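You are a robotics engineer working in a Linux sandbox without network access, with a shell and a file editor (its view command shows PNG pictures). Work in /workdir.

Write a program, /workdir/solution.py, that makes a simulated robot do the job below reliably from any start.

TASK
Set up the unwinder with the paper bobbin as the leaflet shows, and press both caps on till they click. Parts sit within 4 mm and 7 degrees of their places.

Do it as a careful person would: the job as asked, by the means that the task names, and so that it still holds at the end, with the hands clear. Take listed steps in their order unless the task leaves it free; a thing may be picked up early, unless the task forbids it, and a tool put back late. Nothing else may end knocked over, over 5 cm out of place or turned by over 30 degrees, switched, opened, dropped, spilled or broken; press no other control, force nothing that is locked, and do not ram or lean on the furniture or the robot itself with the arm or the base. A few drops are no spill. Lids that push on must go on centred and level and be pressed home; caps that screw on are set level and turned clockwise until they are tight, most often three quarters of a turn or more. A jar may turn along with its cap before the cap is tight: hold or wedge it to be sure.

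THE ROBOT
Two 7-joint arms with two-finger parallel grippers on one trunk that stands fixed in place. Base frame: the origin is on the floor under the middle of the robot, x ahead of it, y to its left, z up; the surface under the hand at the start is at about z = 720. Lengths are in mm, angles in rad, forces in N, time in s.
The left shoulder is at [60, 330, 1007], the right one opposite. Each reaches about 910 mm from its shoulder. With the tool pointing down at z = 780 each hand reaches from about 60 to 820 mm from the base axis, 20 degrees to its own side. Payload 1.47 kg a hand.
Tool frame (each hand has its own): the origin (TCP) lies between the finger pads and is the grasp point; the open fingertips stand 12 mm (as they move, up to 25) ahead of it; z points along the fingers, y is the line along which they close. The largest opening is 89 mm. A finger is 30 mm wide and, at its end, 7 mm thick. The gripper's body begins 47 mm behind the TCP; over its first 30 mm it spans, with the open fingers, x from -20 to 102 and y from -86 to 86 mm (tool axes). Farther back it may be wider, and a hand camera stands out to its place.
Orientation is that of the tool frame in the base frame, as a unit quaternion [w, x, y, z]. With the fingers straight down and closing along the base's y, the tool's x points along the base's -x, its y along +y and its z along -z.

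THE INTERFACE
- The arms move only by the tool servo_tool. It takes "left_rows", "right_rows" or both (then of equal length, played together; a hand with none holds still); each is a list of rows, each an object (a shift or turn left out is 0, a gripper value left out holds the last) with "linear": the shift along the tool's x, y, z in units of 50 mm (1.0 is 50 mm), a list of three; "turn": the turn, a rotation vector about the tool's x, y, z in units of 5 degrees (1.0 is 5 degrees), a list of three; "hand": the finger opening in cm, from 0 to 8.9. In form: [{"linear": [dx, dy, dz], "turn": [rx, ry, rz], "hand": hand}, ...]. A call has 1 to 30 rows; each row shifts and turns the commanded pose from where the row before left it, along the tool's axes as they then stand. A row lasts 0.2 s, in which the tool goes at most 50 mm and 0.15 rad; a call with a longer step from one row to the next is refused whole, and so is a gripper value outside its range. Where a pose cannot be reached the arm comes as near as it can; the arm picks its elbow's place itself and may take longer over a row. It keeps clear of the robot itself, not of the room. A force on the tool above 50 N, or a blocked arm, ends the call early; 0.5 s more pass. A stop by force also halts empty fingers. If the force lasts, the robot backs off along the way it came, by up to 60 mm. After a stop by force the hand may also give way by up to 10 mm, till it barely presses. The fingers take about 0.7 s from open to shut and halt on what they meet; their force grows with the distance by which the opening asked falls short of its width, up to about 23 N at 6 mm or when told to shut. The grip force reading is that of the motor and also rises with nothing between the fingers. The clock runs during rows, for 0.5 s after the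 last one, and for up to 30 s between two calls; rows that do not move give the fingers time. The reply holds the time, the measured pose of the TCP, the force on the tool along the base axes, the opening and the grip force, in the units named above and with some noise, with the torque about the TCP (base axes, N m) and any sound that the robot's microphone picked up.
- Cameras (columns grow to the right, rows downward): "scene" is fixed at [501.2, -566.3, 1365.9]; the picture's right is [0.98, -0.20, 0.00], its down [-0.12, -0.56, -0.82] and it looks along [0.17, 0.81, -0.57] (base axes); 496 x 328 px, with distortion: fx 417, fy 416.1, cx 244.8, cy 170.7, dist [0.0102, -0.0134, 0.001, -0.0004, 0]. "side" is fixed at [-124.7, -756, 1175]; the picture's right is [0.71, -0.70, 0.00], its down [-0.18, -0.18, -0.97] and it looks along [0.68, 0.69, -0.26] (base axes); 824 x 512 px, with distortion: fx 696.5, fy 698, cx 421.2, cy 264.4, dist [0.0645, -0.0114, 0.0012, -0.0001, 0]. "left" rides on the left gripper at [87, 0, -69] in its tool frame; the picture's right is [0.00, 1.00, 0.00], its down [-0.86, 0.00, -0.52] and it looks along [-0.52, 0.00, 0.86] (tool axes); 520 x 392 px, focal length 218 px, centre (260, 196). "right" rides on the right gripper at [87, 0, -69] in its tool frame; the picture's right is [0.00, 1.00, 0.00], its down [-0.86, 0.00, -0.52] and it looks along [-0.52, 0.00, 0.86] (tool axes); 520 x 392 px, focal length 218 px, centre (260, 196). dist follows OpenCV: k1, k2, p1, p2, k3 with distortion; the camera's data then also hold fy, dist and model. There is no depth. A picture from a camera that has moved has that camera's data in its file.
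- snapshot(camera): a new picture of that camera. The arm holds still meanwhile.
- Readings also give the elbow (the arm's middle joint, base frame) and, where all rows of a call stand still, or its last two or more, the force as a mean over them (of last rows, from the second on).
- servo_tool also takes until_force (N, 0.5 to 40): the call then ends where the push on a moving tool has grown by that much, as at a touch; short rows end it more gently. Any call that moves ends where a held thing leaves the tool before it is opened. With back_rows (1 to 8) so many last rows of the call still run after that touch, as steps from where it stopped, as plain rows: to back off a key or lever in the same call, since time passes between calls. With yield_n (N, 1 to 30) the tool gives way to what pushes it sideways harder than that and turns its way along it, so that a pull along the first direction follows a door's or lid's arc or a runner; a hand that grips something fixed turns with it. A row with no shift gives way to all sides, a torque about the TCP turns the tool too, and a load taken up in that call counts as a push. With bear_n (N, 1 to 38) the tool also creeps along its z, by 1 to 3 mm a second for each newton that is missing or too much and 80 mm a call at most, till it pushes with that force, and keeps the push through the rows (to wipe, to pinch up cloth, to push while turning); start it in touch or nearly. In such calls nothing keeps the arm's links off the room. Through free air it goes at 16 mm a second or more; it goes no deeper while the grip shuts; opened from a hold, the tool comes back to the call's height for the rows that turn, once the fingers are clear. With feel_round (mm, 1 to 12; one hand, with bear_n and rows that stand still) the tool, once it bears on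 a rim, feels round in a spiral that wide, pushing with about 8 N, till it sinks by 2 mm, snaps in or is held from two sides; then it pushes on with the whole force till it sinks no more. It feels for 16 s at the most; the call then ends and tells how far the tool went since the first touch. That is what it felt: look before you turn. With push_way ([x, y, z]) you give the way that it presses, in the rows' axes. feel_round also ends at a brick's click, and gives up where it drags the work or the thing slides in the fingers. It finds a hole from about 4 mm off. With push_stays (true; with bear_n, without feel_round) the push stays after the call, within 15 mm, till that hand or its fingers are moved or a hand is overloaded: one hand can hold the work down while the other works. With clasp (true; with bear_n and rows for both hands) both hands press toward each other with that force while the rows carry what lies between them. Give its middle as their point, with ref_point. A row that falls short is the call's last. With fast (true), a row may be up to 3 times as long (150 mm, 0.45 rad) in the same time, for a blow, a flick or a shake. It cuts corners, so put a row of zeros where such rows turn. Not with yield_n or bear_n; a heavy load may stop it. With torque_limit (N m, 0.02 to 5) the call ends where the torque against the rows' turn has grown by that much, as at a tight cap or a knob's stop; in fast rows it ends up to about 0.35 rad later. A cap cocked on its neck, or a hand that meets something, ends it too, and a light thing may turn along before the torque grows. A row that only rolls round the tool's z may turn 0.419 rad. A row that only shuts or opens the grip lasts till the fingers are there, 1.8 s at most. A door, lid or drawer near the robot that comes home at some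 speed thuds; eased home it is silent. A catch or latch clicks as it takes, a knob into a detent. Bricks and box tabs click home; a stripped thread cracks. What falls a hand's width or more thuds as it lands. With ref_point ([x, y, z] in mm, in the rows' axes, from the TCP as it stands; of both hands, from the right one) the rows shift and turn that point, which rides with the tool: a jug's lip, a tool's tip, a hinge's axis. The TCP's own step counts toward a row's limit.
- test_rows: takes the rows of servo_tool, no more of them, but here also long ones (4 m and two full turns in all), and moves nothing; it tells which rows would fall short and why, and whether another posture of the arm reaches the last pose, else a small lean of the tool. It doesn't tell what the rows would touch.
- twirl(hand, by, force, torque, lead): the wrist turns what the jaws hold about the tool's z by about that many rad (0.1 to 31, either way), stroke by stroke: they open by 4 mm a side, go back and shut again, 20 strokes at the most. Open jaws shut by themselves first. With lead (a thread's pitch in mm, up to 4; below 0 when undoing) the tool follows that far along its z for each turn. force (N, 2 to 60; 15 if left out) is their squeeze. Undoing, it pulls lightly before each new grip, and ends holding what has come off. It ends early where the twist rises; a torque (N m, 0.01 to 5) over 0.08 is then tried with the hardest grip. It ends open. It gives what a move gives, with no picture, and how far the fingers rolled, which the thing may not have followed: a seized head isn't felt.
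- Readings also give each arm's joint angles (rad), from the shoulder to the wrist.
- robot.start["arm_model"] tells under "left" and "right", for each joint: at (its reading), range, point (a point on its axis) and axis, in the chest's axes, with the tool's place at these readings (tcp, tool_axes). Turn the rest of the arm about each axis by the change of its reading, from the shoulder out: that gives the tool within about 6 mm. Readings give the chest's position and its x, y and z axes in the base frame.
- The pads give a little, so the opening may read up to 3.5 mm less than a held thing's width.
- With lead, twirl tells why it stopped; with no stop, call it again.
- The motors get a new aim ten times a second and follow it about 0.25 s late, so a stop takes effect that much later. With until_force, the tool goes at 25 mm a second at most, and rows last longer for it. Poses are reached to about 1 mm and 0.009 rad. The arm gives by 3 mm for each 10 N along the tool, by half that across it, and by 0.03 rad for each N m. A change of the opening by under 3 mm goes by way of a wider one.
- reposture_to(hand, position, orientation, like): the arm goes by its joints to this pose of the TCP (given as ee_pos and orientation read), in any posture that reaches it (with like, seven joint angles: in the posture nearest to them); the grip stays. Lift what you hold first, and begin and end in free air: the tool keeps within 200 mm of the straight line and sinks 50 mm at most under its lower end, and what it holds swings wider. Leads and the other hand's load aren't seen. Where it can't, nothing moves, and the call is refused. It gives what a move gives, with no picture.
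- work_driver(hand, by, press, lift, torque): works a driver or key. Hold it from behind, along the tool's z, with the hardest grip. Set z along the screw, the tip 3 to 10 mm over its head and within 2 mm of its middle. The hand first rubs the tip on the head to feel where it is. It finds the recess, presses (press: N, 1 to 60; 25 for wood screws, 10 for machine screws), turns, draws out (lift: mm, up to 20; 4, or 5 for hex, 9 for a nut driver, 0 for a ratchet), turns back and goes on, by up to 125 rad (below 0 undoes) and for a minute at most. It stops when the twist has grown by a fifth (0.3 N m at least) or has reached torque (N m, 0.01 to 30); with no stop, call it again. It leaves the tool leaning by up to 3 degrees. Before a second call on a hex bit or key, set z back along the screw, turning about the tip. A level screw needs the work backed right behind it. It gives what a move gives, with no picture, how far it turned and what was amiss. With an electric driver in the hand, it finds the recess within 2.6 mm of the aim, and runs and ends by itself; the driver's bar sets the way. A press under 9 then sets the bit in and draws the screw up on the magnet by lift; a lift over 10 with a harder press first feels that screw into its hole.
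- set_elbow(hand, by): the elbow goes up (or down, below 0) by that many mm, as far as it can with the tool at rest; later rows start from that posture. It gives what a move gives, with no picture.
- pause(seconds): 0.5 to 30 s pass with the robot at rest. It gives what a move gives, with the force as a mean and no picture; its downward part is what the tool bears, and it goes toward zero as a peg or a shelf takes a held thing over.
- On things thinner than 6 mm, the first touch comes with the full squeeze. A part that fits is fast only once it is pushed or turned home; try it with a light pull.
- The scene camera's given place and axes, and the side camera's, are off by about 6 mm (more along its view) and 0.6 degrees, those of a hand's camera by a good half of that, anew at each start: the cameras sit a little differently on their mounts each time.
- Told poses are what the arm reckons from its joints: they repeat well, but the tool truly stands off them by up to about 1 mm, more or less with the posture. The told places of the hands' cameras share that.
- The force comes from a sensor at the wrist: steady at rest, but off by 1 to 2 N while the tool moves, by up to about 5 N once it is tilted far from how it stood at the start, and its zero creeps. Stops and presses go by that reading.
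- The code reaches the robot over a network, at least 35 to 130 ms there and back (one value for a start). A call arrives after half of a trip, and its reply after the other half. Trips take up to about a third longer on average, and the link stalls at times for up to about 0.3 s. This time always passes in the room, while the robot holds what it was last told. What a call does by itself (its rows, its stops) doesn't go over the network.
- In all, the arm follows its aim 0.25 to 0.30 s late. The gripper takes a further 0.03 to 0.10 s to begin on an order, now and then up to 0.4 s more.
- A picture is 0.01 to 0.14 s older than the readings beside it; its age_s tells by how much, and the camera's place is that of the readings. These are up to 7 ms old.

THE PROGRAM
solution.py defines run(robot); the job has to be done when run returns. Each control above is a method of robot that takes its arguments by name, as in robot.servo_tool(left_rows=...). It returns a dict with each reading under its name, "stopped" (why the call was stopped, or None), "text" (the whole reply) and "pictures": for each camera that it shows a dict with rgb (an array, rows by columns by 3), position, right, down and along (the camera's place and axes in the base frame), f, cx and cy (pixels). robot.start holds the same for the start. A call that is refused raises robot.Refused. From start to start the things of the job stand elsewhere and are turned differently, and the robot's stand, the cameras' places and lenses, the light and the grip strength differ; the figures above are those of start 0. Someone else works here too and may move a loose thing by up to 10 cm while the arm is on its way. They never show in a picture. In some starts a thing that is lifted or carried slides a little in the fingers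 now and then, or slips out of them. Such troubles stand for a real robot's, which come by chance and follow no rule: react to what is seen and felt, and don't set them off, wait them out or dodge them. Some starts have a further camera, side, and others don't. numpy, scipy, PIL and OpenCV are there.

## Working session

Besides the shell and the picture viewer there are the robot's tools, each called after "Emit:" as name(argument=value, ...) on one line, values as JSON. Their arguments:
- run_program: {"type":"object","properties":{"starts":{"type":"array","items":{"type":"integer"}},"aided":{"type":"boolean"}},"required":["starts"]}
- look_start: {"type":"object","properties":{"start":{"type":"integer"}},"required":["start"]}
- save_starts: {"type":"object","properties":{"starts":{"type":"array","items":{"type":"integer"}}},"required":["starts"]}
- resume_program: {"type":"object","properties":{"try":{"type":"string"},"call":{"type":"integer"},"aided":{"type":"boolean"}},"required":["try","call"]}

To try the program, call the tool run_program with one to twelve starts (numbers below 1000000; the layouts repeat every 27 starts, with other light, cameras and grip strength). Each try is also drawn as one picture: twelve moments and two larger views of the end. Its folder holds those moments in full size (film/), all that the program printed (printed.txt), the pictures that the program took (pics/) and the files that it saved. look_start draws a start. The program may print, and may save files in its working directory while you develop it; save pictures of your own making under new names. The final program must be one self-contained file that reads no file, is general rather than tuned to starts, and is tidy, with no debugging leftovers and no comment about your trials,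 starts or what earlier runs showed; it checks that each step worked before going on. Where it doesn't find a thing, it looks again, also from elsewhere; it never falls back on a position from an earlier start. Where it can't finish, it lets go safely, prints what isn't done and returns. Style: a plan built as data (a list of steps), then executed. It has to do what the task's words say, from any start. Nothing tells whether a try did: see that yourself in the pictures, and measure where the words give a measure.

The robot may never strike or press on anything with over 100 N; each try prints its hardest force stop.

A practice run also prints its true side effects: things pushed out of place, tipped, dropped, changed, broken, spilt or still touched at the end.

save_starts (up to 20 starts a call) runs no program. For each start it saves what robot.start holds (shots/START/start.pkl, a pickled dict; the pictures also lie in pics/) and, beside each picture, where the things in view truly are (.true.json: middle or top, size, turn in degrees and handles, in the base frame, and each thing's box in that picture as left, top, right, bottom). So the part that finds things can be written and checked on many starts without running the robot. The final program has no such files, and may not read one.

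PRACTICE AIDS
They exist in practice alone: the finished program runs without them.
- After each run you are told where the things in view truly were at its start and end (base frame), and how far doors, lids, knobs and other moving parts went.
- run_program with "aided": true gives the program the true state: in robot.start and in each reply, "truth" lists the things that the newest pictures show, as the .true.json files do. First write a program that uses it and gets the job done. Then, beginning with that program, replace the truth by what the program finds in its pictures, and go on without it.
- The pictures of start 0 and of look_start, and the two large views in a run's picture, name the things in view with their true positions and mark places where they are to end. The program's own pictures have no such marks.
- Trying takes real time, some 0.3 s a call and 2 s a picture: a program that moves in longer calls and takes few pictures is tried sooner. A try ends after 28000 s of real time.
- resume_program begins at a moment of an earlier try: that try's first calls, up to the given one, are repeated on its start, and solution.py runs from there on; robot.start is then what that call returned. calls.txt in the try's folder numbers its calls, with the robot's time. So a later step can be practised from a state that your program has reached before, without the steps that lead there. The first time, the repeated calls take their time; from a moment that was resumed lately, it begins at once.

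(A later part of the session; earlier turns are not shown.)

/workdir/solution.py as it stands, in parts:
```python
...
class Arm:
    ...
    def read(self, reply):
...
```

```bash
cd /workdir && sed -n 1130,1480p solution.py
```

```text
    for entry in options:
        best = max(best, entry, key=lambda entry: entry[0])
        if best[0] >= 1:
            break
    return best if best[0] > 0.2 else (0.0, None)


class Bench:
    """What is known to stand on the bench, and the planning round it."""

    def __init__(self, stand, wall):
        self.stand, self.wall = stand, wall
        self.mounted = []       # the steps that are done
        self.loose = []
        self.tried = []         # the ways that ended in trouble or only moved a part
        self.margin = MARGINS[0]

    def fixed(self):
        return ([(solid, self.stand) for solid in STAND]
                + [(step.part.solid, self.stand @ step.place(step.seat)) for step in self.mounted])

    def lying(self, *but):
        return [(thing.part.solid, thing.pose) for thing in self.loose if thing.known and thing not in but]

    def obstacles(self, *but):
        return self.fixed() + self.lying(*but)

    def is_vacant(self, part, pose):
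        """Whether a part could be there, rather than it being something that is known already."""
        return all(solid.distance(carry(inverse(place) @ pose, part.filling)).min() > -2 for solid, place in self.obstacles())

    def in_sight(self, part, pose, eye):
        points = carry(pose, part.filling)
        hidden = [solid.hides(carry(inverse(place), eye), carry(inverse(place), points), 0)
                  for solid, place in self.obstacles() if apart(place, pose) > 8]
        return np.any(hidden, axis=0).mean() < 0.4

    def is_open(self, arm, tool, obstacles, opening=OPEN):
        """Whether the empty hand can come down to a pose with room to spare."""
        return (lowest(tool, opening) > TABLE + 50 and arm.linkage.play(tool) > 0.5
                and all(self.room(shift(z=z) @ tool, opening, obstacles) > 20 for z in (0, 50, 100)))

    def vantages(self, arm, part, pose):
        """Tool poses from which a part can be seen, each from another side and as near as there is room for."""
        obstacles = self.obstacles() + [(part.solid, pose)]
        for slant, tilt in VANTAGES:
            tools = (looking(pose[:3, 3], distance + part.radius, turn(x=slant) @ facing(tilt)) for distance in (200, 250, 310))
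            yield from islice((tool for tool in tools if self.in_sight(part, pose, (tool @ MOUNT)[:3, 3])
                               and self.is_open(arm, tool, obstacles)), 1)

    def is_across(self, arm, tool):
        """Whether a pose is so far over that the other arm may be in the way."""
        return tool[1, 3] < -80 if arm.side == "left" else tool[1, 3] > self.stand[1, 3] + 80

    def room(self, tool, opening, obstacles):
        """How far the hand keeps from the obstacles and from the wall."""
        solids = fingers(opening) + BODY
        reach = max(carry(tool, hand_points(opening))[:, 1].max(), carry(tool, (0, 0, -250))[1] + 80)
        return min(gap(solids, tool, obstacles), self.wall - 15 - reach)

    def pick_play(self, way):
        """The arm's play at a pick, up to 1; 0 if the hand has no room there."""
        tool, obstacles = way.tool, self.obstacles(way.thing)
        hover = tool @ shift(z=-HOVER)
        floor = min(TRAY, way.thing.bottom) + way.grip.floor
        if not (handy(tool) and way.arm.linkage.spans(tool) and lowest(tool, way.opening) > floor):
            return 0.0
        poses = [tool, tool @ shift(z=-35), *(shift(z=z) @ hover for z in (0, 40, 80))]
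        if any(self.room(pose, way.opening, obstacles) < (self.margin if k < 2 else 3) for k, pose in enumerate(poses)):
            return 0.0
        play = way.arm.linkage.play(tool, hover)
        way.out = self.way_out(way) if play > 0 else None
        if way.out is None:
            return 0.0
        tried = [other.tool for other in self.tried if other.arm is way.arm and apart(other.place, way.place) < 10]
        doubts = (self.is_across(way.arm, tool) + max(0, len(tried) - 1)
                  + sum(np.linalg.norm(turn_between(tool, other)) < (28 if way.thing.flat else 4) for other in tried))
        return play * 0.75 ** doubts

    def picks(self, arm, thing, grip, ends):
        """The best way to pick a part with a grip, with its play."""
        ways = [Way(arm, thing, end @ turn(*grip.skew) @ turn(y=-tilt), grip) for end in ends for tilt in grip.tilts
                if (end[2, 1] < -0.7 if grip.for_flat else not thing.flat)]
        ways.sort(key=lambda way: abs(bearing(way.tool)[2]) if grip.for_flat else 0)
        return choose((self.pick_play(way), way) for way in ways)

    def put_play(self, way, step, obstacles):
        """The arm's play along the shaft; 0 if the hand or the part has no room there."""
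        grip, short = (step.regrip, 0) if step.regrip and way.grip.on_faces else (way.grip, step.short * way.grip.on_faces)
        first, last = (self.stand @ step.place(face) @ turn(y=-way.roll) for face in (step.shaft.tip - BEFORE_TIP, step.seat - short))
        start, end = first @ way.grip.pose, last @ grip.pose
        out = last @ shift(y=-grip.back_off) @ grip.pose
        away = out @ shift(z=-RETREAT)
        tools = [start, *between(start, last @ way.grip.pose, 40)[:-1], end, *between(out, away, 12),
                 *between(away, shift(z=90) @ away, 30)]
        if (gap([step.part.solid], first, obstacles) < 5 or lowest(start, grip.width + 6) < TABLE + 25
                or any(self.room(tool, grip.width + 6, obstacles) < 5 for tool in tools)
                or any(self.room(tool, grip.width + (2.5 if grip.on_faces else 6), self.fixed()) < 1 for tool in tools)):
            return 0.0
        return way.arm.linkage.play(start, end)

    def direct(self, arms, step, thing):
        """A way to take a part straight to its shaft, or None."""
        def options():
            ends = thing.ends[:1] if step.part.cap else thing.ends
            for end, arm, grip in product(ends, sorted(arms, key=lambda arm: arm.side != step.side), step.grips):
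                play, way = self.picks(arm, thing, grip, [end])
                if way is not None:
                    puts = [replace(way, roll=roll) for roll in (25, 35, 15, 45, 55, 65, 75)]
                    later, way = choose((self.put_play(put, step, self.lying(thing)), put) for put in puts)
                    yield min(play, later), way

        return choose(options())[1]

    def would_serve(self, arms, step, thing, moved, pose):
        """Whether a thing would have a direct way if it, or another one, were moved to a pose."""
        before, moved.pose = moved.pose, pose
        way = self.direct(arms, step, thing)
        moved.pose = before
        return way is not None

    def picks_to_move(self, arms, thing):
        grips = for_raising(thing.part) if thing.flat else for_moving(thing.part)
        picks = []
        for grip, arm in product(grips, arms):
            picks.append(self.picks(arm, thing, grip, thing.ends))
            if sum(play for play, _ in picks) > 10:
                break
        return [way for _, way in sorted(picks, key=lambda entry: -entry[0])[:8] if way is not None]

    def puts(self, way, spots):
        """The ways to go on from a pick to one of the spots (x, y)."""
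        part, obstacles, pitch = way.thing.part, self.obstacles(way.thing), way.grip.pitch
        rolls = (25, 0) if way.grip.on_faces and part.radius > 40 else dict.fromkeys((0, way.grip.tilts[0]))
        back = turn(z=180 if way.place[:3, 1] @ way.thing.pose[:3, 1] < 0 else 0)
        for (x, y), yaw, roll in product(spots, (0, 180, -30, 150, 30, 210, -60, 120, 60, 240, -90, 90), rolls):
            spot = standing(x, y, TABLE + part.height(pitch), yaw, pitch) @ turn(y=-roll)
            tool = spot @ way.grip.pose
            if (handy(tool) and not self.is_across(way.arm, tool)
                    and lowest(tool, way.opening) > TABLE + 1 and gap([part.solid], spot, obstacles) > 20
                    and all(self.room(pose, way.opening, obstacles) > 20 for pose in (tool, tool @ shift(z=-70)))
                    and way.arm.linkage.play(tool, shift(z=80) @ tool) > 0.6):
                yield replace(way, spot=spot, rest=resting(part, spot @ back, TABLE))

    def aside(self, picks, spots, serves):
        """A way to put a part down at one of the spots such that serves(its pose there) holds, or None."""
        return next((way for pick in picks for way in islice(self.puts(pick, spots), 0, 30, 3) if serves(way.rest)), None)

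    def way_out(self, way):
        """The shift, if any is needed, after which a picked part can be lifted straight up. None if there is none."""
        tool, held, obstacles = way.tool, inverse(way.grip.pose), self.obstacles(way.thing)
        solids = [way.thing.part.solid]
        least = min(2.0, gap(solids, way.place, obstacles) - 2)
        headings = (-tool[:3, 2] * (1, 1, 0.3), np.array([0, -1, 0.1]), np.array([-1, 0, 0.1]))
        for distance, heading in [(0, headings[0]), *product((30, 60, 90), headings)]:
            out = shift(*heading * distance / np.linalg.norm(heading))
            poses = between(tool, out @ tool, 15) + between(out @ tool, shift(z=120) @ out @ tool, 20)
            if all(gap(solids, pose @ held, obstacles) > least
                   and self.room(pose, way.grip.width, obstacles) > self.margin - 1 for pose in poses):
                return out
        return None

    def route(self, arm, part, held, start, goal):
        """The corners of the lowest way between two tool poses on which the hand and its part keep clear."""
        obstacles = self.obstacles()

        def at(tool, underside):
            bottom = min(carry(tool @ held, part.solid.points)[:, 2].min(), lowest(tool, arm.width))
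            return arm.overhead(tool, tool[2, 3] + underside - bottom)

        def clear(tool):
            margin = min(15, 3 + min(apart(tool, start), apart(tool, goal)) / 4)
            return min(gap([part.solid], tool @ held, obstacles), self.room(tool, arm.width, obstacles)) > margin

        for underside in np.arange(TRAY + 45, TRAY + 200, 12):
            corners = [at(tool, underside) for tool in (start, halfway(start, goal), goal)]
            if all(clear(tool) for a, b in zip(corners, corners[1:]) for tool in between(a, b, 20)):
                break
        return corners


# ---------------------------------------------------------------- the job

CLEAR = 980.0       # with its tool point at this height the empty hand clears everything on the bench
FAIR = 0.2          # the least fit that counts as a sighting
GOOD = 0.35         # and as a measurement
LOOKOUTS = {"left": 240, "right": -270}     # the y, in the stand's frame, of the bench on either side
SEARCHES = ((240, 0), (-30, 0), (-270, 0), (-60, 45), (110, -25), (-470, 0), (380, 20))     # y and slant
ANY_PITCH = (0, 25, 50, 70, 90)
AROUND = [(radius * math.sin(angle), 0, radius * math.cos(angle)) for radius, count in ((0, 1), (2.3, 6), (4.6, 10))
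          for angle in np.arange(count) * 2 * math.pi / count]      # where a bore is felt for


class Job:
    def __init__(self, robot):
        self.left, self.right = self.arms = [Arm(robot, "left"), Arm(robot, "right")]
        self.bench = None
        self.busy = self.right  # the arm that is not parked
        self.held = None        # the part's pose in the tool's frame, while it is held

    # ------------------------------------------------------------ getting about

    def park(self):
        y = self.left.stand[1, 3] + 250 if self.busy is self.left else -330
        self.travel(self.busy, shift(400, y, 1060) @ facing(15))

    def travel(self, arm, pose, opening=OPEN):
        """Takes the empty hand up, across and down to a pose, once the other one is out of the way."""
        if self.busy is not arm:
            self.park()
        self.busy = arm
        if arm.pose[2, 3] < CLEAR - 5:
            arm.move(arm.overhead(arm.aim, CLEAR))
        arm.swing(arm.overhead(pose, CLEAR))
        arm.move(pose, opening=opening)

    def look_from(self, arm, pose, opening=OPEN):
        self.travel(arm, pose, opening)
        return arm.look()

    # ------------------------------------------------------------ finding the stand

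    def find_stand(self):
        for arm in self.arms:
            y = arm.aim[1, 3]
            if abs(y) > 375:
                arm.move(shift(y=math.copysign(330, y) - y) @ arm.aim)
        for y in (200, 50, 300):
            overview = self.look_from(self.left, shift(550, y, 1060) @ facing(28))
            place = stand_guess(overview)
            if place is not None and self.measure_stand(self.left, standing(*place)):
                overview.mount = self.left.mount
                self.bench = Bench(self.left.stand, wall_beside(overview, self.left.stand))
                self.left.linkage.wall = self.bench.wall
                if any(self.measure_stand(self.right, self.bench.stand, extra) for extra in (0, 30)):
                    return
        raise GiveUp("the stand was not found")

    def measure_stand(self, arm, rough, extra=0):
        """Fixes where the stand is for this arm, and how its camera is mounted."""
        target, turned = carry(rough, (-25, -45, 80)), 0 if arm is self.left else 25
        poses = [arm.overhead(looking(target, distance + extra, facing(tilt, yaw + turned)), 890)
                 for tilt, yaw, distance in ((30, 0, 230), (60, 10, 215), (40, 50, 215), (20, 15, 205))]
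        views = [self.look_from(arm, poses[0])]
        for pose in poses[1:]:
            arm.move(pose)
            views.append(arm.look())
        place, mount, share = calibrate(views, place_of(rough)[:4])
        if share > 0.45:
            arm.stand, arm.mount = standing(*place), mount
        return share > 0.45

    # ------------------------------------------------------------ finding the parts

    def overlook(self, y, slant=0):
        """A view of the bench round that y of the stand's frame, and the middles of the squares in it."""
        arm = self.left if y > -50 else self.right
        pose = looking(carry(self.bench.stand, (-80, y, 0)), 360, turn(x=slant) @ facing(28))
        tiles = [carry(self.bench.stand, (x, y + dy, 0))[:2] for x in range(-175, 245, 40) for dy in range(-220, 240, 40)]
        return self.look_from(arm, arm.overhead(pose, 0)), tiles

    def survey(self, side):
        """Notes where the parts wait on the tray on one side."""
        view, tiles = self.overlook(LOOKOUTS[side])
        parts = [step.part for step in PLAN if step.side == side]
        for part in dict.fromkeys(parts):
            found = locate(view, part, TRAY, tiles, attitudes(part, 45), self.bench.fixed())
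            poses = [pose for pose, quality in found if quality > FAIR and self.bench.is_vacant(part, pose)]
            poses = sorted(poses[:parts.count(part)], key=lambda pose: -pose[1, 3])
            self.bench.loose += [Loose(part, pose) for pose in poses]
            self.bench.loose += [Loose(part, self.bench.stand @ shift(y=LOOKOUTS[side]), known=False)
                                 for _ in range(parts.count(part) - len(poses))]

    def sightings(self, thing):
        """Poses in which a part may lie: the one where it last was, then those from a search of the whole bench."""
        bench, part = self.bench, thing.part
        if not thing.aloft:
            yield thing.pose
        last = (inverse(bench.stand) @ thing.pose)[1, 3]
        for y, slant in sorted(SEARCHES, key=lambda entry: abs(entry[0] - last) + 5 * abs(entry[1])):
            view, tiles = self.overlook(y, slant)
            found = locate(view, part, TABLE + 4, tiles, attitudes(part, 90, ANY_PITCH), bench.obstacles())
            yield from (pose for pose, quality in found[:4] if quality > 0.15 and bench.is_vacant(part, pose))

    def hunt(self, thing):
        """Finds a part again, and makes it the next of its kind to be taken. A poor likeness is the last resort."""
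        bench, examined, found, best = self.bench, [], None, FAIR
        for pose in self.sightings(thing):
            if sum(apart(pose, other) < 15 for other in examined) < (2 if apart(pose, thing.pose) < 15 else 1):
                examined.append(pose)
                seen, quality = self.examine(thing.part, pose)
                if quality > best and bench.is_vacant(thing.part, seen):
                    found, best = seen, quality
            if best > GOOD:
                break
        if found is None:
            raise GiveUp(f"the {thing.part.name} was not found")
        thing.pose, thing.known = found, True
        bench.loose.append(bench.loose.pop(bench.loose.index(thing)))

    def examine(self, part, pose):
        """Looks closely from several sides at what may be the part. Gives its pose and how well it fits."""
        bench, others = self.bench, self.bench.obstacles()
        arms = self.arms if pose[1, 3] > 0 else self.arms[::-1]
        arm, tools = max(((arm, list(islice(bench.vantages(arm, part, pose), 4))) for arm in arms), key=lambda entry: len(entry[1]))
        views = []
        for tool in tools:
            with suppress(Trouble):
                views.append(self.look_from(arm, tool))
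        if len(views) < 2:
            return pose, 0.0
        guesses = [guess for view in views for guess in
                   search(view, part, TABLE + 4, round_about(pose), attitudes(part, 90, ANY_PITCH))[:3]]
        seen, quality = pin_down(views, part, [pose, *guesses], others)
        seen = right_way_round(views, part, seen)
        return seen, quality

    def inspect(self, way):
        """Measures a part from two sides, ending with the fingers before it. Gives its pose, or None."""
        arm, part, pose, bench = way.arm, way.thing.part, way.thing.pose, self.bench
        hover, others = way.tool @ shift(z=-HOVER), bench.obstacles(way.thing)
        above = shift(z=20) @ hover
        asides = (looking(pose[:3, 3], 230, turn(*way_round) @ shift(*-hover[:3, 3]) @ hover)
                  for way_round in ((20, 0, 0), (0, -22, 0), (-20, 0, 0), (0, 22, 0)))
        aside = next((tool for tool in asides if bench.is_open(arm, tool, others, way.opening)
                      and bench.in_sight(part, pose, (tool @ MOUNT)[:3, 3])
                      and all(bench.room(on_way, way.opening, others) > 8 for on_way in between(tool, above, 20))),
                     shift(z=60) @ hover)
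        views = [self.look_from(arm, aside, way.opening)]
        arm.move(above, hover)
        views.append(arm.look())
        if not any(bench.in_sight(part, pose, view.camera[:3, 3]) for view in views):
            return pose
        turns = attitudes(part, 90, (90 if way.thing.flat else 0,))
        guesses = search(views[1], part, way.thing.bottom, round_about(pose), turns)[:2]
        seen, quality = pin_down(views, part, [pose, *guesses], others)
        return right_way_round(views, part, aligned(seen, pose)) if quality > 0.75 * FAIR else None

    # ------------------------------------------------------------ choosing what to do

    def choose_way(self, step):
        """A way to take the step's part to its shaft, or else to move a part so that there will be one."""
        bench = self.bench
        for thing in [thing for thing in bench.loose if not thing.known]:
            self.hunt(thing)
        thing = [thing for thing in bench.loose if thing.part is step.part][-1]
        for bench.margin in MARGINS:
            way = bench.direct(self.arms, step, thing) or self.detour(step, thing)
            if way is not None:
                return way
        raise GiveUp(f"the {step.part.name} lies where no hand can take it")
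```

```bash
cd /workdir && sed -n 1480,1790p solution.py
```

```text
        raise GiveUp(f"the {step.part.name} lies where no hand can take it")

    def detour(self, step, thing):
        """A way to move a part that cannot be taken straight to its shaft, or one that hinders it; or None."""
        bench, arms = self.bench, self.arms
        others = sorted((other for other in bench.loose if other is not thing), key=lambda other: apart(other.pose, thing.pose))
        blockers = [other for other in others if bench.would_serve(arms, step, thing, other, shift(z=-1000))]
        for moved in [*blockers[:1], thing]:
            way = self.way_aside(moved, lambda rest: bench.would_serve(arms, step, thing, moved, rest))
            if way is not None:
                return way
        for moved in [thing] + [other for other in others if apart(other.pose, thing.pose) < 180]:
            way = self.way_aside(moved, lambda rest: min(apart(rest, thing.pose), apart(rest, bench.stand)) > 180)
            if way is not None:
                return way
        return None

    def way_aside(self, thing, serves):
        """A way to put a part down on a bare spot of the table such that serves(its pose there) holds, or None."""
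        bench, part = self.bench, thing.part
        picks, last = bench.picks_to_move(self.arms, thing), (inverse(bench.stand) @ thing.pose)[1, 3]
        for y in sorted((240, -30, -300), key=lambda y: abs(y - last)) if picks else ():
            view, tiles = self.overlook(y)
            spots = [tile + (0, dy) for tile in tiles for dy in (0, 20) if abs(tile[0] - bench.stand[0, 3]) < 125]
            spots = bare_spots(view, spots, max(min(part.radius, 33), part.length / 2) + 25, part, thing.pose)
            spots.sort(key=lambda tile: math.dist(tile, thing.pose[:2, 3]) + abs(tile[0] - bench.stand[0, 3] + 30))
            way = bench.aside(picks, spots, serves)
            if way is not None:
                return way
        return None

    # ------------------------------------------------------------ holding a part

    def pick(self, way):
        """Takes a part up. Gives False if it is gone, or lies so differently that another way must be chosen."""
        arm, thing, bench = way.arm, way.thing, self.bench
        expected, seen = thing.pose, self.inspect(way)
        thing.pose = expected if seen is None else seen
        thing.known = seen is not None and apart(seen, expected) < 8
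        if not thing.known or np.linalg.norm(turn_between(seen, expected)) > 15:
            return False
        way.place = seen @ inverse(expected) @ way.place
        if (lowest(way.tool, way.opening) < TABLE - 2.5
                or bench.room(way.tool, way.opening, bench.obstacles(thing)) < bench.margin - 3):
            return False
        arm.move(way.tool @ shift(z=-45))
        unladen = arm.force[2]
        short = arm.feel(way.tool, 5, 3)
        if short > (3.5 if thing.flat else np.clip(thing.part.radius - 7.5, 3.5, 8)):
            arm.retreat(50)
            raise Trouble("the fingers met something on their way to it")
        arm.retreat(1.0 if short > 2 else 0.0)
        self.held, thing.known = inverse(arm.pose) @ way.place, False
        arm.grip(way.grip.shut)
        self.check_grip(way)
        out = way.out @ arm.aim
        arm.move(out, shift(z=12) @ out, step=4)
        if unladen - arm.force[2] > thing.part.weight + 1.5:
            raise Trouble("something else comes up with it")
        arm.move(shift(z=45) @ out, step=10)
        return True

    def check_grip(self, way):
        """A part that is only to be moved may sit in the fingers in any way."""
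        if not (way.arm.width > 4 if way.spot is not None else -4 < way.arm.width - way.grip.width < 2):
            raise Lost("it is not between the fingers")

    def measure_held(self, way, least=2.2):
        """Finds out how the part sits in the fingers, and how well it is seen. Smaller changes are not believed."""
        arm, part = way.arm, way.thing.part
        self.check_grip(way)
        expected = arm.pose @ self.held
        seen, quality = seen_in_hand(arm.look(), part, expected, way.grip.on_faces, self.bench.fixed())
        mouth = shift(y=part.length / 2)
        if quality > GOOD and apart(seen @ mouth, expected @ mouth) > least:
            self.held = inverse(arm.pose) @ seen
        return quality

    def bring(self, way, goal, short):
        """Carries the held part toward a tool pose, and stops that far above it if it comes from above."""
        arm = way.arm
        corners = self.bench.route(arm, way.thing.part, self.held, arm.aim, goal)
        way.thing.pose = corners[1] @ self.held
        arm.move(*corners, shift(z=min(short, corners[-1][2, 3] - goal[2, 3])) @ goal, step=25)
        arm.lift_elbow()
        self.check_grip(way)

    def put_down(self, way, spot, rest):
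        """Lets the held part go at one pose, from which it comes to rest at the other."""
        self.bring(way, spot @ inverse(self.held), 25)
        self.measure_held(way, 0)
        tool = spot @ inverse(self.held)
        if way.arm.feel(shift(z=10) @ tool, 5, 3) < 3:
            way.arm.feel(shift(z=-6) @ tool, 3, 1.5)
        way.thing.pose = rest
        self.let_go(way)

    def let_go(self, way):
        arm = way.arm
        out = shift(*(arm.aim @ self.held)[:3, 1] * -way.grip.back_off) @ arm.aim
        self.held = None
        arm.grip(arm.width + min(6.5, way.grip.slack))
        arm.move(out, step=6)
        arm.retreat(RETREAT)

    # ------------------------------------------------------------ putting it on

    def on_shaft(self, step, way, face):
        """The tool's pose that has the held part on the shaft's line, with its leading face at that y."""
        return way.arm.stand @ step.place(face) @ turn(y=-way.roll) @ inverse(self.held)

    def face(self, step, arm):
        """The y of the held part's leading face."""
        return carry(inverse(arm.stand) @ arm.pose @ self.held, (0, step.part.length / 2, 0))[1]

    def offer(self, step, way):
        """Carries the part to just before the tip of its shaft."""
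        if self.measure_held(way) < FAIR and sum(other.thing is way.thing for other in self.bench.tried) < 3:
            raise Trouble("it does not sit in the fingers as it should")
        goal = self.on_shaft(step, way, step.shaft.tip - BEFORE_TIP)
        self.bring(way, goal, 15)
        if apart(way.arm.aim, goal) > 1:
            if way.arm.feel(goal, 6, 5) > 4:
                raise Trouble("something is in the way before the shaft")
            way.arm.rest()
        way.thing.pose = goal @ self.held
        self.measure_held(way)

    def get_over(self, step, way, ledge):
        """Gets the part's bore over an edge of the shaft, feeling round if it does not go at once."""
        arm, held = way.arm, self.held
        for offset in AROUND:
            self.held = held @ shift(*offset)
            arm.move(self.on_shaft(step, way, ledge - 5), step=5)
            for force in (5, 9):
                arm.push(ledge + 8 - self.face(step, arm), force, 1.5)
                if self.face(step, arm) > ledge + 4.5:
                    return
            arm.move(arm.along(ledge - 5 - self.face(step, arm)), step=5)
            self.check_grip(way)
        self.held = held
        raise Trouble("it does not go on to the shaft")

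    def slide(self, step, arm, short):
        """Slides the held part up to its seat, or to that far before it, or at least till the shaft bears it."""
        goal = step.seat - short
        for force in (6, 9, 12, 15):
            arm.push(goal - self.face(step, arm) + (0 if short else force), force, 2.5)
            if self.face(step, arm) > step.seat + 4.5:
                raise Trouble("it has missed the shaft")
            if self.face(step, arm) > goal - 2:
                return
        if self.face(step, arm) - step.part.length / 2 < step.shaft.tip + 3:
            raise Trouble("it sticks on the shaft")

    def regrip(self, step, way):
        """Takes a part on its shaft nearer to its rim, where the fingers pass what it is to lie against."""
        arm, face = way.arm, self.face(step, way.arm)
        arm.grip(way.grip.width + 3.2)
        self.held = inverse(step.regrip.pose)
        arm.move(self.on_shaft(step, way, face), step=3)
        arm.grip(0)
        self.check_grip(way)

    def seat(self, step, way):
        """Takes the part along its shaft as far as the fingers can go."""
        arm = way.arm
        for ledge in step.ledges:
            self.get_over(step, way, ledge)
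        if step.part.cap:
            self.snap_on(step, arm, lambda: step.seat - self.face(step, arm))
        else:
            self.slide(step, arm, step.short * way.grip.on_faces)
        if step.regrip and way.grip.on_faces:
            self.regrip(step, way)
            self.slide(step, arm, 0)

    def snap_on(self, step, arm, remaining):
        """Presses a cap till it clicks. remaining() tells how far it still has to go."""
        for force in (8, 14, 20, 28):
            if not arm.clicked and remaining() > -5:
                arm.push(remaining() + force, force, 1.5)
        if not arm.clicked:
            raise Trouble("it does not click")

    def take_back(self, step, way):
        """Draws the held part off its shaft and lays it where it came from."""
        arm = way.arm
        if apart(arm.pose, way.tool) < 40:
            arm.feel(way.tool, 4, 3)
            return
        x, y, z = (inverse(arm.stand @ step.place(step.shaft.tip - BEFORE_TIP)) @ arm.pose @ self.held)[:3, 3]
        if math.hypot(x, z) < 15 and y > 0 and arm.push(-y, 15, 4) > 4:
            raise Trouble("it sticks on the shaft")
        spot = shift(*way.out[:2, 3]) @ way.place
        self.put_down(way, spot, spot)

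    def push_home(self, step, short):
        """Pushes a part that hangs that far before its seat home, with the fingertips beside its bore."""
        width = 0 if step.part.cap else step.part.bore + 6

        def tool(arm, roll, face):
            return arm.stand @ step.place(face) @ turn(y=-roll) @ corner(-step.part.length / 2, -2, 20, width)

        options = product(sorted(self.arms, key=lambda arm: arm is not self.busy), (25, 35, 45, 15))
        _, (arm, roll) = choose((0.25 + arm.linkage.play(tool(arm, roll, step.seat)), (arm, roll)) for arm, roll in options)
        start, home = tool(arm, roll, step.seat - short - 10), tool(arm, roll, step.seat)
        away = shift(*(arm.stand @ turn(y=-roll))[:3, 2] * 50) @ start
        self.travel(arm, away, width)
        try:
            if arm.feel(start, 6, 5) > 4:
                raise Trouble("the fingers met something before it")
            arm.push(short + 20, 8, 2)
            if step.part.cap:
                self.snap_on(step, arm, lambda: (home - arm.pose)[:3, 3] @ arm.stand[:3, 1])
        finally:
            arm.move(arm.along(min(0, (start - arm.aim)[:3, 3] @ arm.stand[:3, 1])), away, step=15)

    def shortfall(self, step):
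        """How far before its seat a part is seen on its shaft; None if it is not seen there."""
        arm = self.busy
        seated = arm.stand @ step.place(step.seat)
        for slant, tips in ((None, [0]), (20, [0, -14, 14]), (-10, [0, -14, 14])):
            starts = [(0, -y, 0, tip, 0, 0) for y in np.arange(0, step.seat - step.shaft.tip, 3) for tip in tips]
            view = arm.look() if slant is None else self.look_from(
                arm, looking(seated[:3, 3], 190 + step.part.radius, turn(x=slant) @ facing(45)))
            seen, quality = refit(view, step.part, seated, (0.5, 5, 0.5, 2, 0.01, 2), starts, self.bench.fixed())
            if quality > GOOD:
                return -(inverse(seated) @ seen)[1, 3]
        return None

    def is_home(self, step):
        """Makes sure that a part on its shaft is at its seat. Gives False if it is not on the shaft."""
        for _ in range(4):
            short = self.shortfall(step)
            if short is None:
                return False
            if any(arm.clicked for arm in self.arms) if step.part.cap else short < 2.8:
                return True
            self.push_home(step, max(short, 0))
        raise GiveUp(f"the {step.part.name} does not go home")

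    # ------------------------------------------------------------ working through the plan

    def attempt(self, step, way):
        """Does what the way says."""
        if not self.pick(way):
            return
        if way.spot is not None:
            self.put_down(way, way.spot, way.rest)
            self.bench.tried.append(way)
            return
        for arm in self.arms:
            arm.clicked = False
        self.offer(step, way)
        self.seat(step, way)
        self.let_go(way)

    def recover(self, step, way, trouble):
        """Leaves the hand empty and free after something went wrong."""
        print(f"{step.part.name}: {trouble}")
        arm = self.busy
        if way is not None:
            self.bench.tried.append(way)
            way.thing.known = False
        with suppress(Trouble):
            if self.held is not None and arm.width > 2:
                self.take_back(step, way)
        with suppress(Trouble):
            if self.held is not None and arm.width > 2:
                arm.grip(arm.width + min(6, way.grip.slack))
        self.held = None
        with suppress(Trouble):
            arm.retreat(40)

    def carry_out(self, step):
        bench = self.bench
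        for _ in range(20):
            way = None
            astray = [thing for thing in bench.loose if thing.part is step.part and thing.aloft and not thing.known]
            try:
                if astray and self.is_home(step):
                    bench.loose.remove(astray[-1])
                    bench.mounted.append(step)
                    return
                way = self.choose_way(step)
                self.attempt(step, way)
            except Trouble as trouble:
                self.recover(step, way, trouble)
        raise GiveUp(f"the {step.part.name} could not be put on")

    def run(self):
        self.find_stand()
        for side in ("right", "left"):
            self.survey(side)
        for step in PLAN:
            self.carry_out(step)


def run(robot):
    job = Job(robot)
    try:
        job.run()
    except (Trouble, GiveUp) as trouble:
        done = job.bench.mounted if job.bench else []
        print(f"Stopped: {trouble}. Not put on: {', '.join(step.part.name for step in PLAN if step not in done)}.")
    if job.bench is not None:
        with suppress(Trouble):
            job.park()
```

```bash
cd /workdir && cat > dev/lint.py <<'EOF'
import ast,re,sys,collections
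s=open('/workdir/solution.py').read(); t=ast.parse(s)
loads=collections.Counter()
for n in ast.walk(t):
    if isinstance(n,ast.Name) and isinstance(n.ctx,ast.Load): loads[n.id]+=1
    if isinstance(n,ast.Attribute) and isinstance(n.ctx,ast.Load): loads[n.attr]+=1
for n in ast.walk(t):
    if isinstance(n,(ast.FunctionDef,ast.ClassDef)) and not loads[n.name] and not n.name.startswith('__'): print('unused def',n.name,n.lineno)
    if isinstance(n,(ast.Import,ast.ImportFrom)):
        for a in n.names:
            if not loads[(a.asname or a.name).split('.')[0]]: print('unused import',a.name)
    if isinstance(n,ast.Name) and isinstance(n.ctx,ast.Store) and not loads[n.id] and n.id!='_': print('unused name',n.id,n.lineno)
    if isinstance(n,ast.Attribute) and isinstance(n.ctx,ast.Store) and not loads[n.attr]: print('unused attr',n.attr,n.lineno)
    if isinstance(n,ast.FunctionDef):
        used={m.id for m in ast.walk(n) if isinstance(m,ast.Name) and isinstance(m.ctx,ast.Load)}
        for a in n.args.args:
            if a.arg not in used and a.arg!='self': print('unused arg',n.name,a.arg,n.lineno)
        for m in ast.walk(n):
            if isinstance(m,ast.Name) and isinstance(m.ctx,ast.Store) and m.id not in used and m.id!='_': print('unused local',n.name,m.id,m.lineno)
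for i,l in enumerate(s.splitlines(),1):
    if len(l)>120: print('long',i,len(l),l.strip()[:60])
    if l!=l.rstrip(): print('trail',i)
EOF
python3 dev/lint.py
```

```text
unused arg snap_on step 1657
long 694 131 disc = np.array([(r * math.cos(a), r * math.sin(a), TABLE) f
long 785 122 return joints, float(min(stretch / 0.2, (joints - low).min()
long 976 127 return [Grip(corner(part.length / 2 - inset, 0, lean, 2 * pa
long 1159 126 return all(solid.distance(carry(inverse(place) @ pose, part.
long 1176 128 tools = (looking(pose[:3, 3], distance + part.radius, turn(x
long 1218 123 grip, short = (step.regrip, 0) if step.regrip and way.grip.o
long 1219 134 first, last = (self.stand @ step.place(face) @ turn(y=-way.r
long 1227 121 or any(self.room(tool, grip.width + (2.5 if grip.on_faces el
long 1276 122 return next((way for pick in picks for way in islice(self.pu
long 1388 122 tiles = [carry(self.bench.stand, (x, y + dy, 0))[:2] for x i
long 1434 132 arm, tools = max(((arm, list(islice(bench.vantages(arm, part
long 1485 128 others = sorted((other for other in bench.loose if other is 
long 1685 124 _, (arm, roll) = choose((0.25 + arm.linkage.play(tool(arm, r
```

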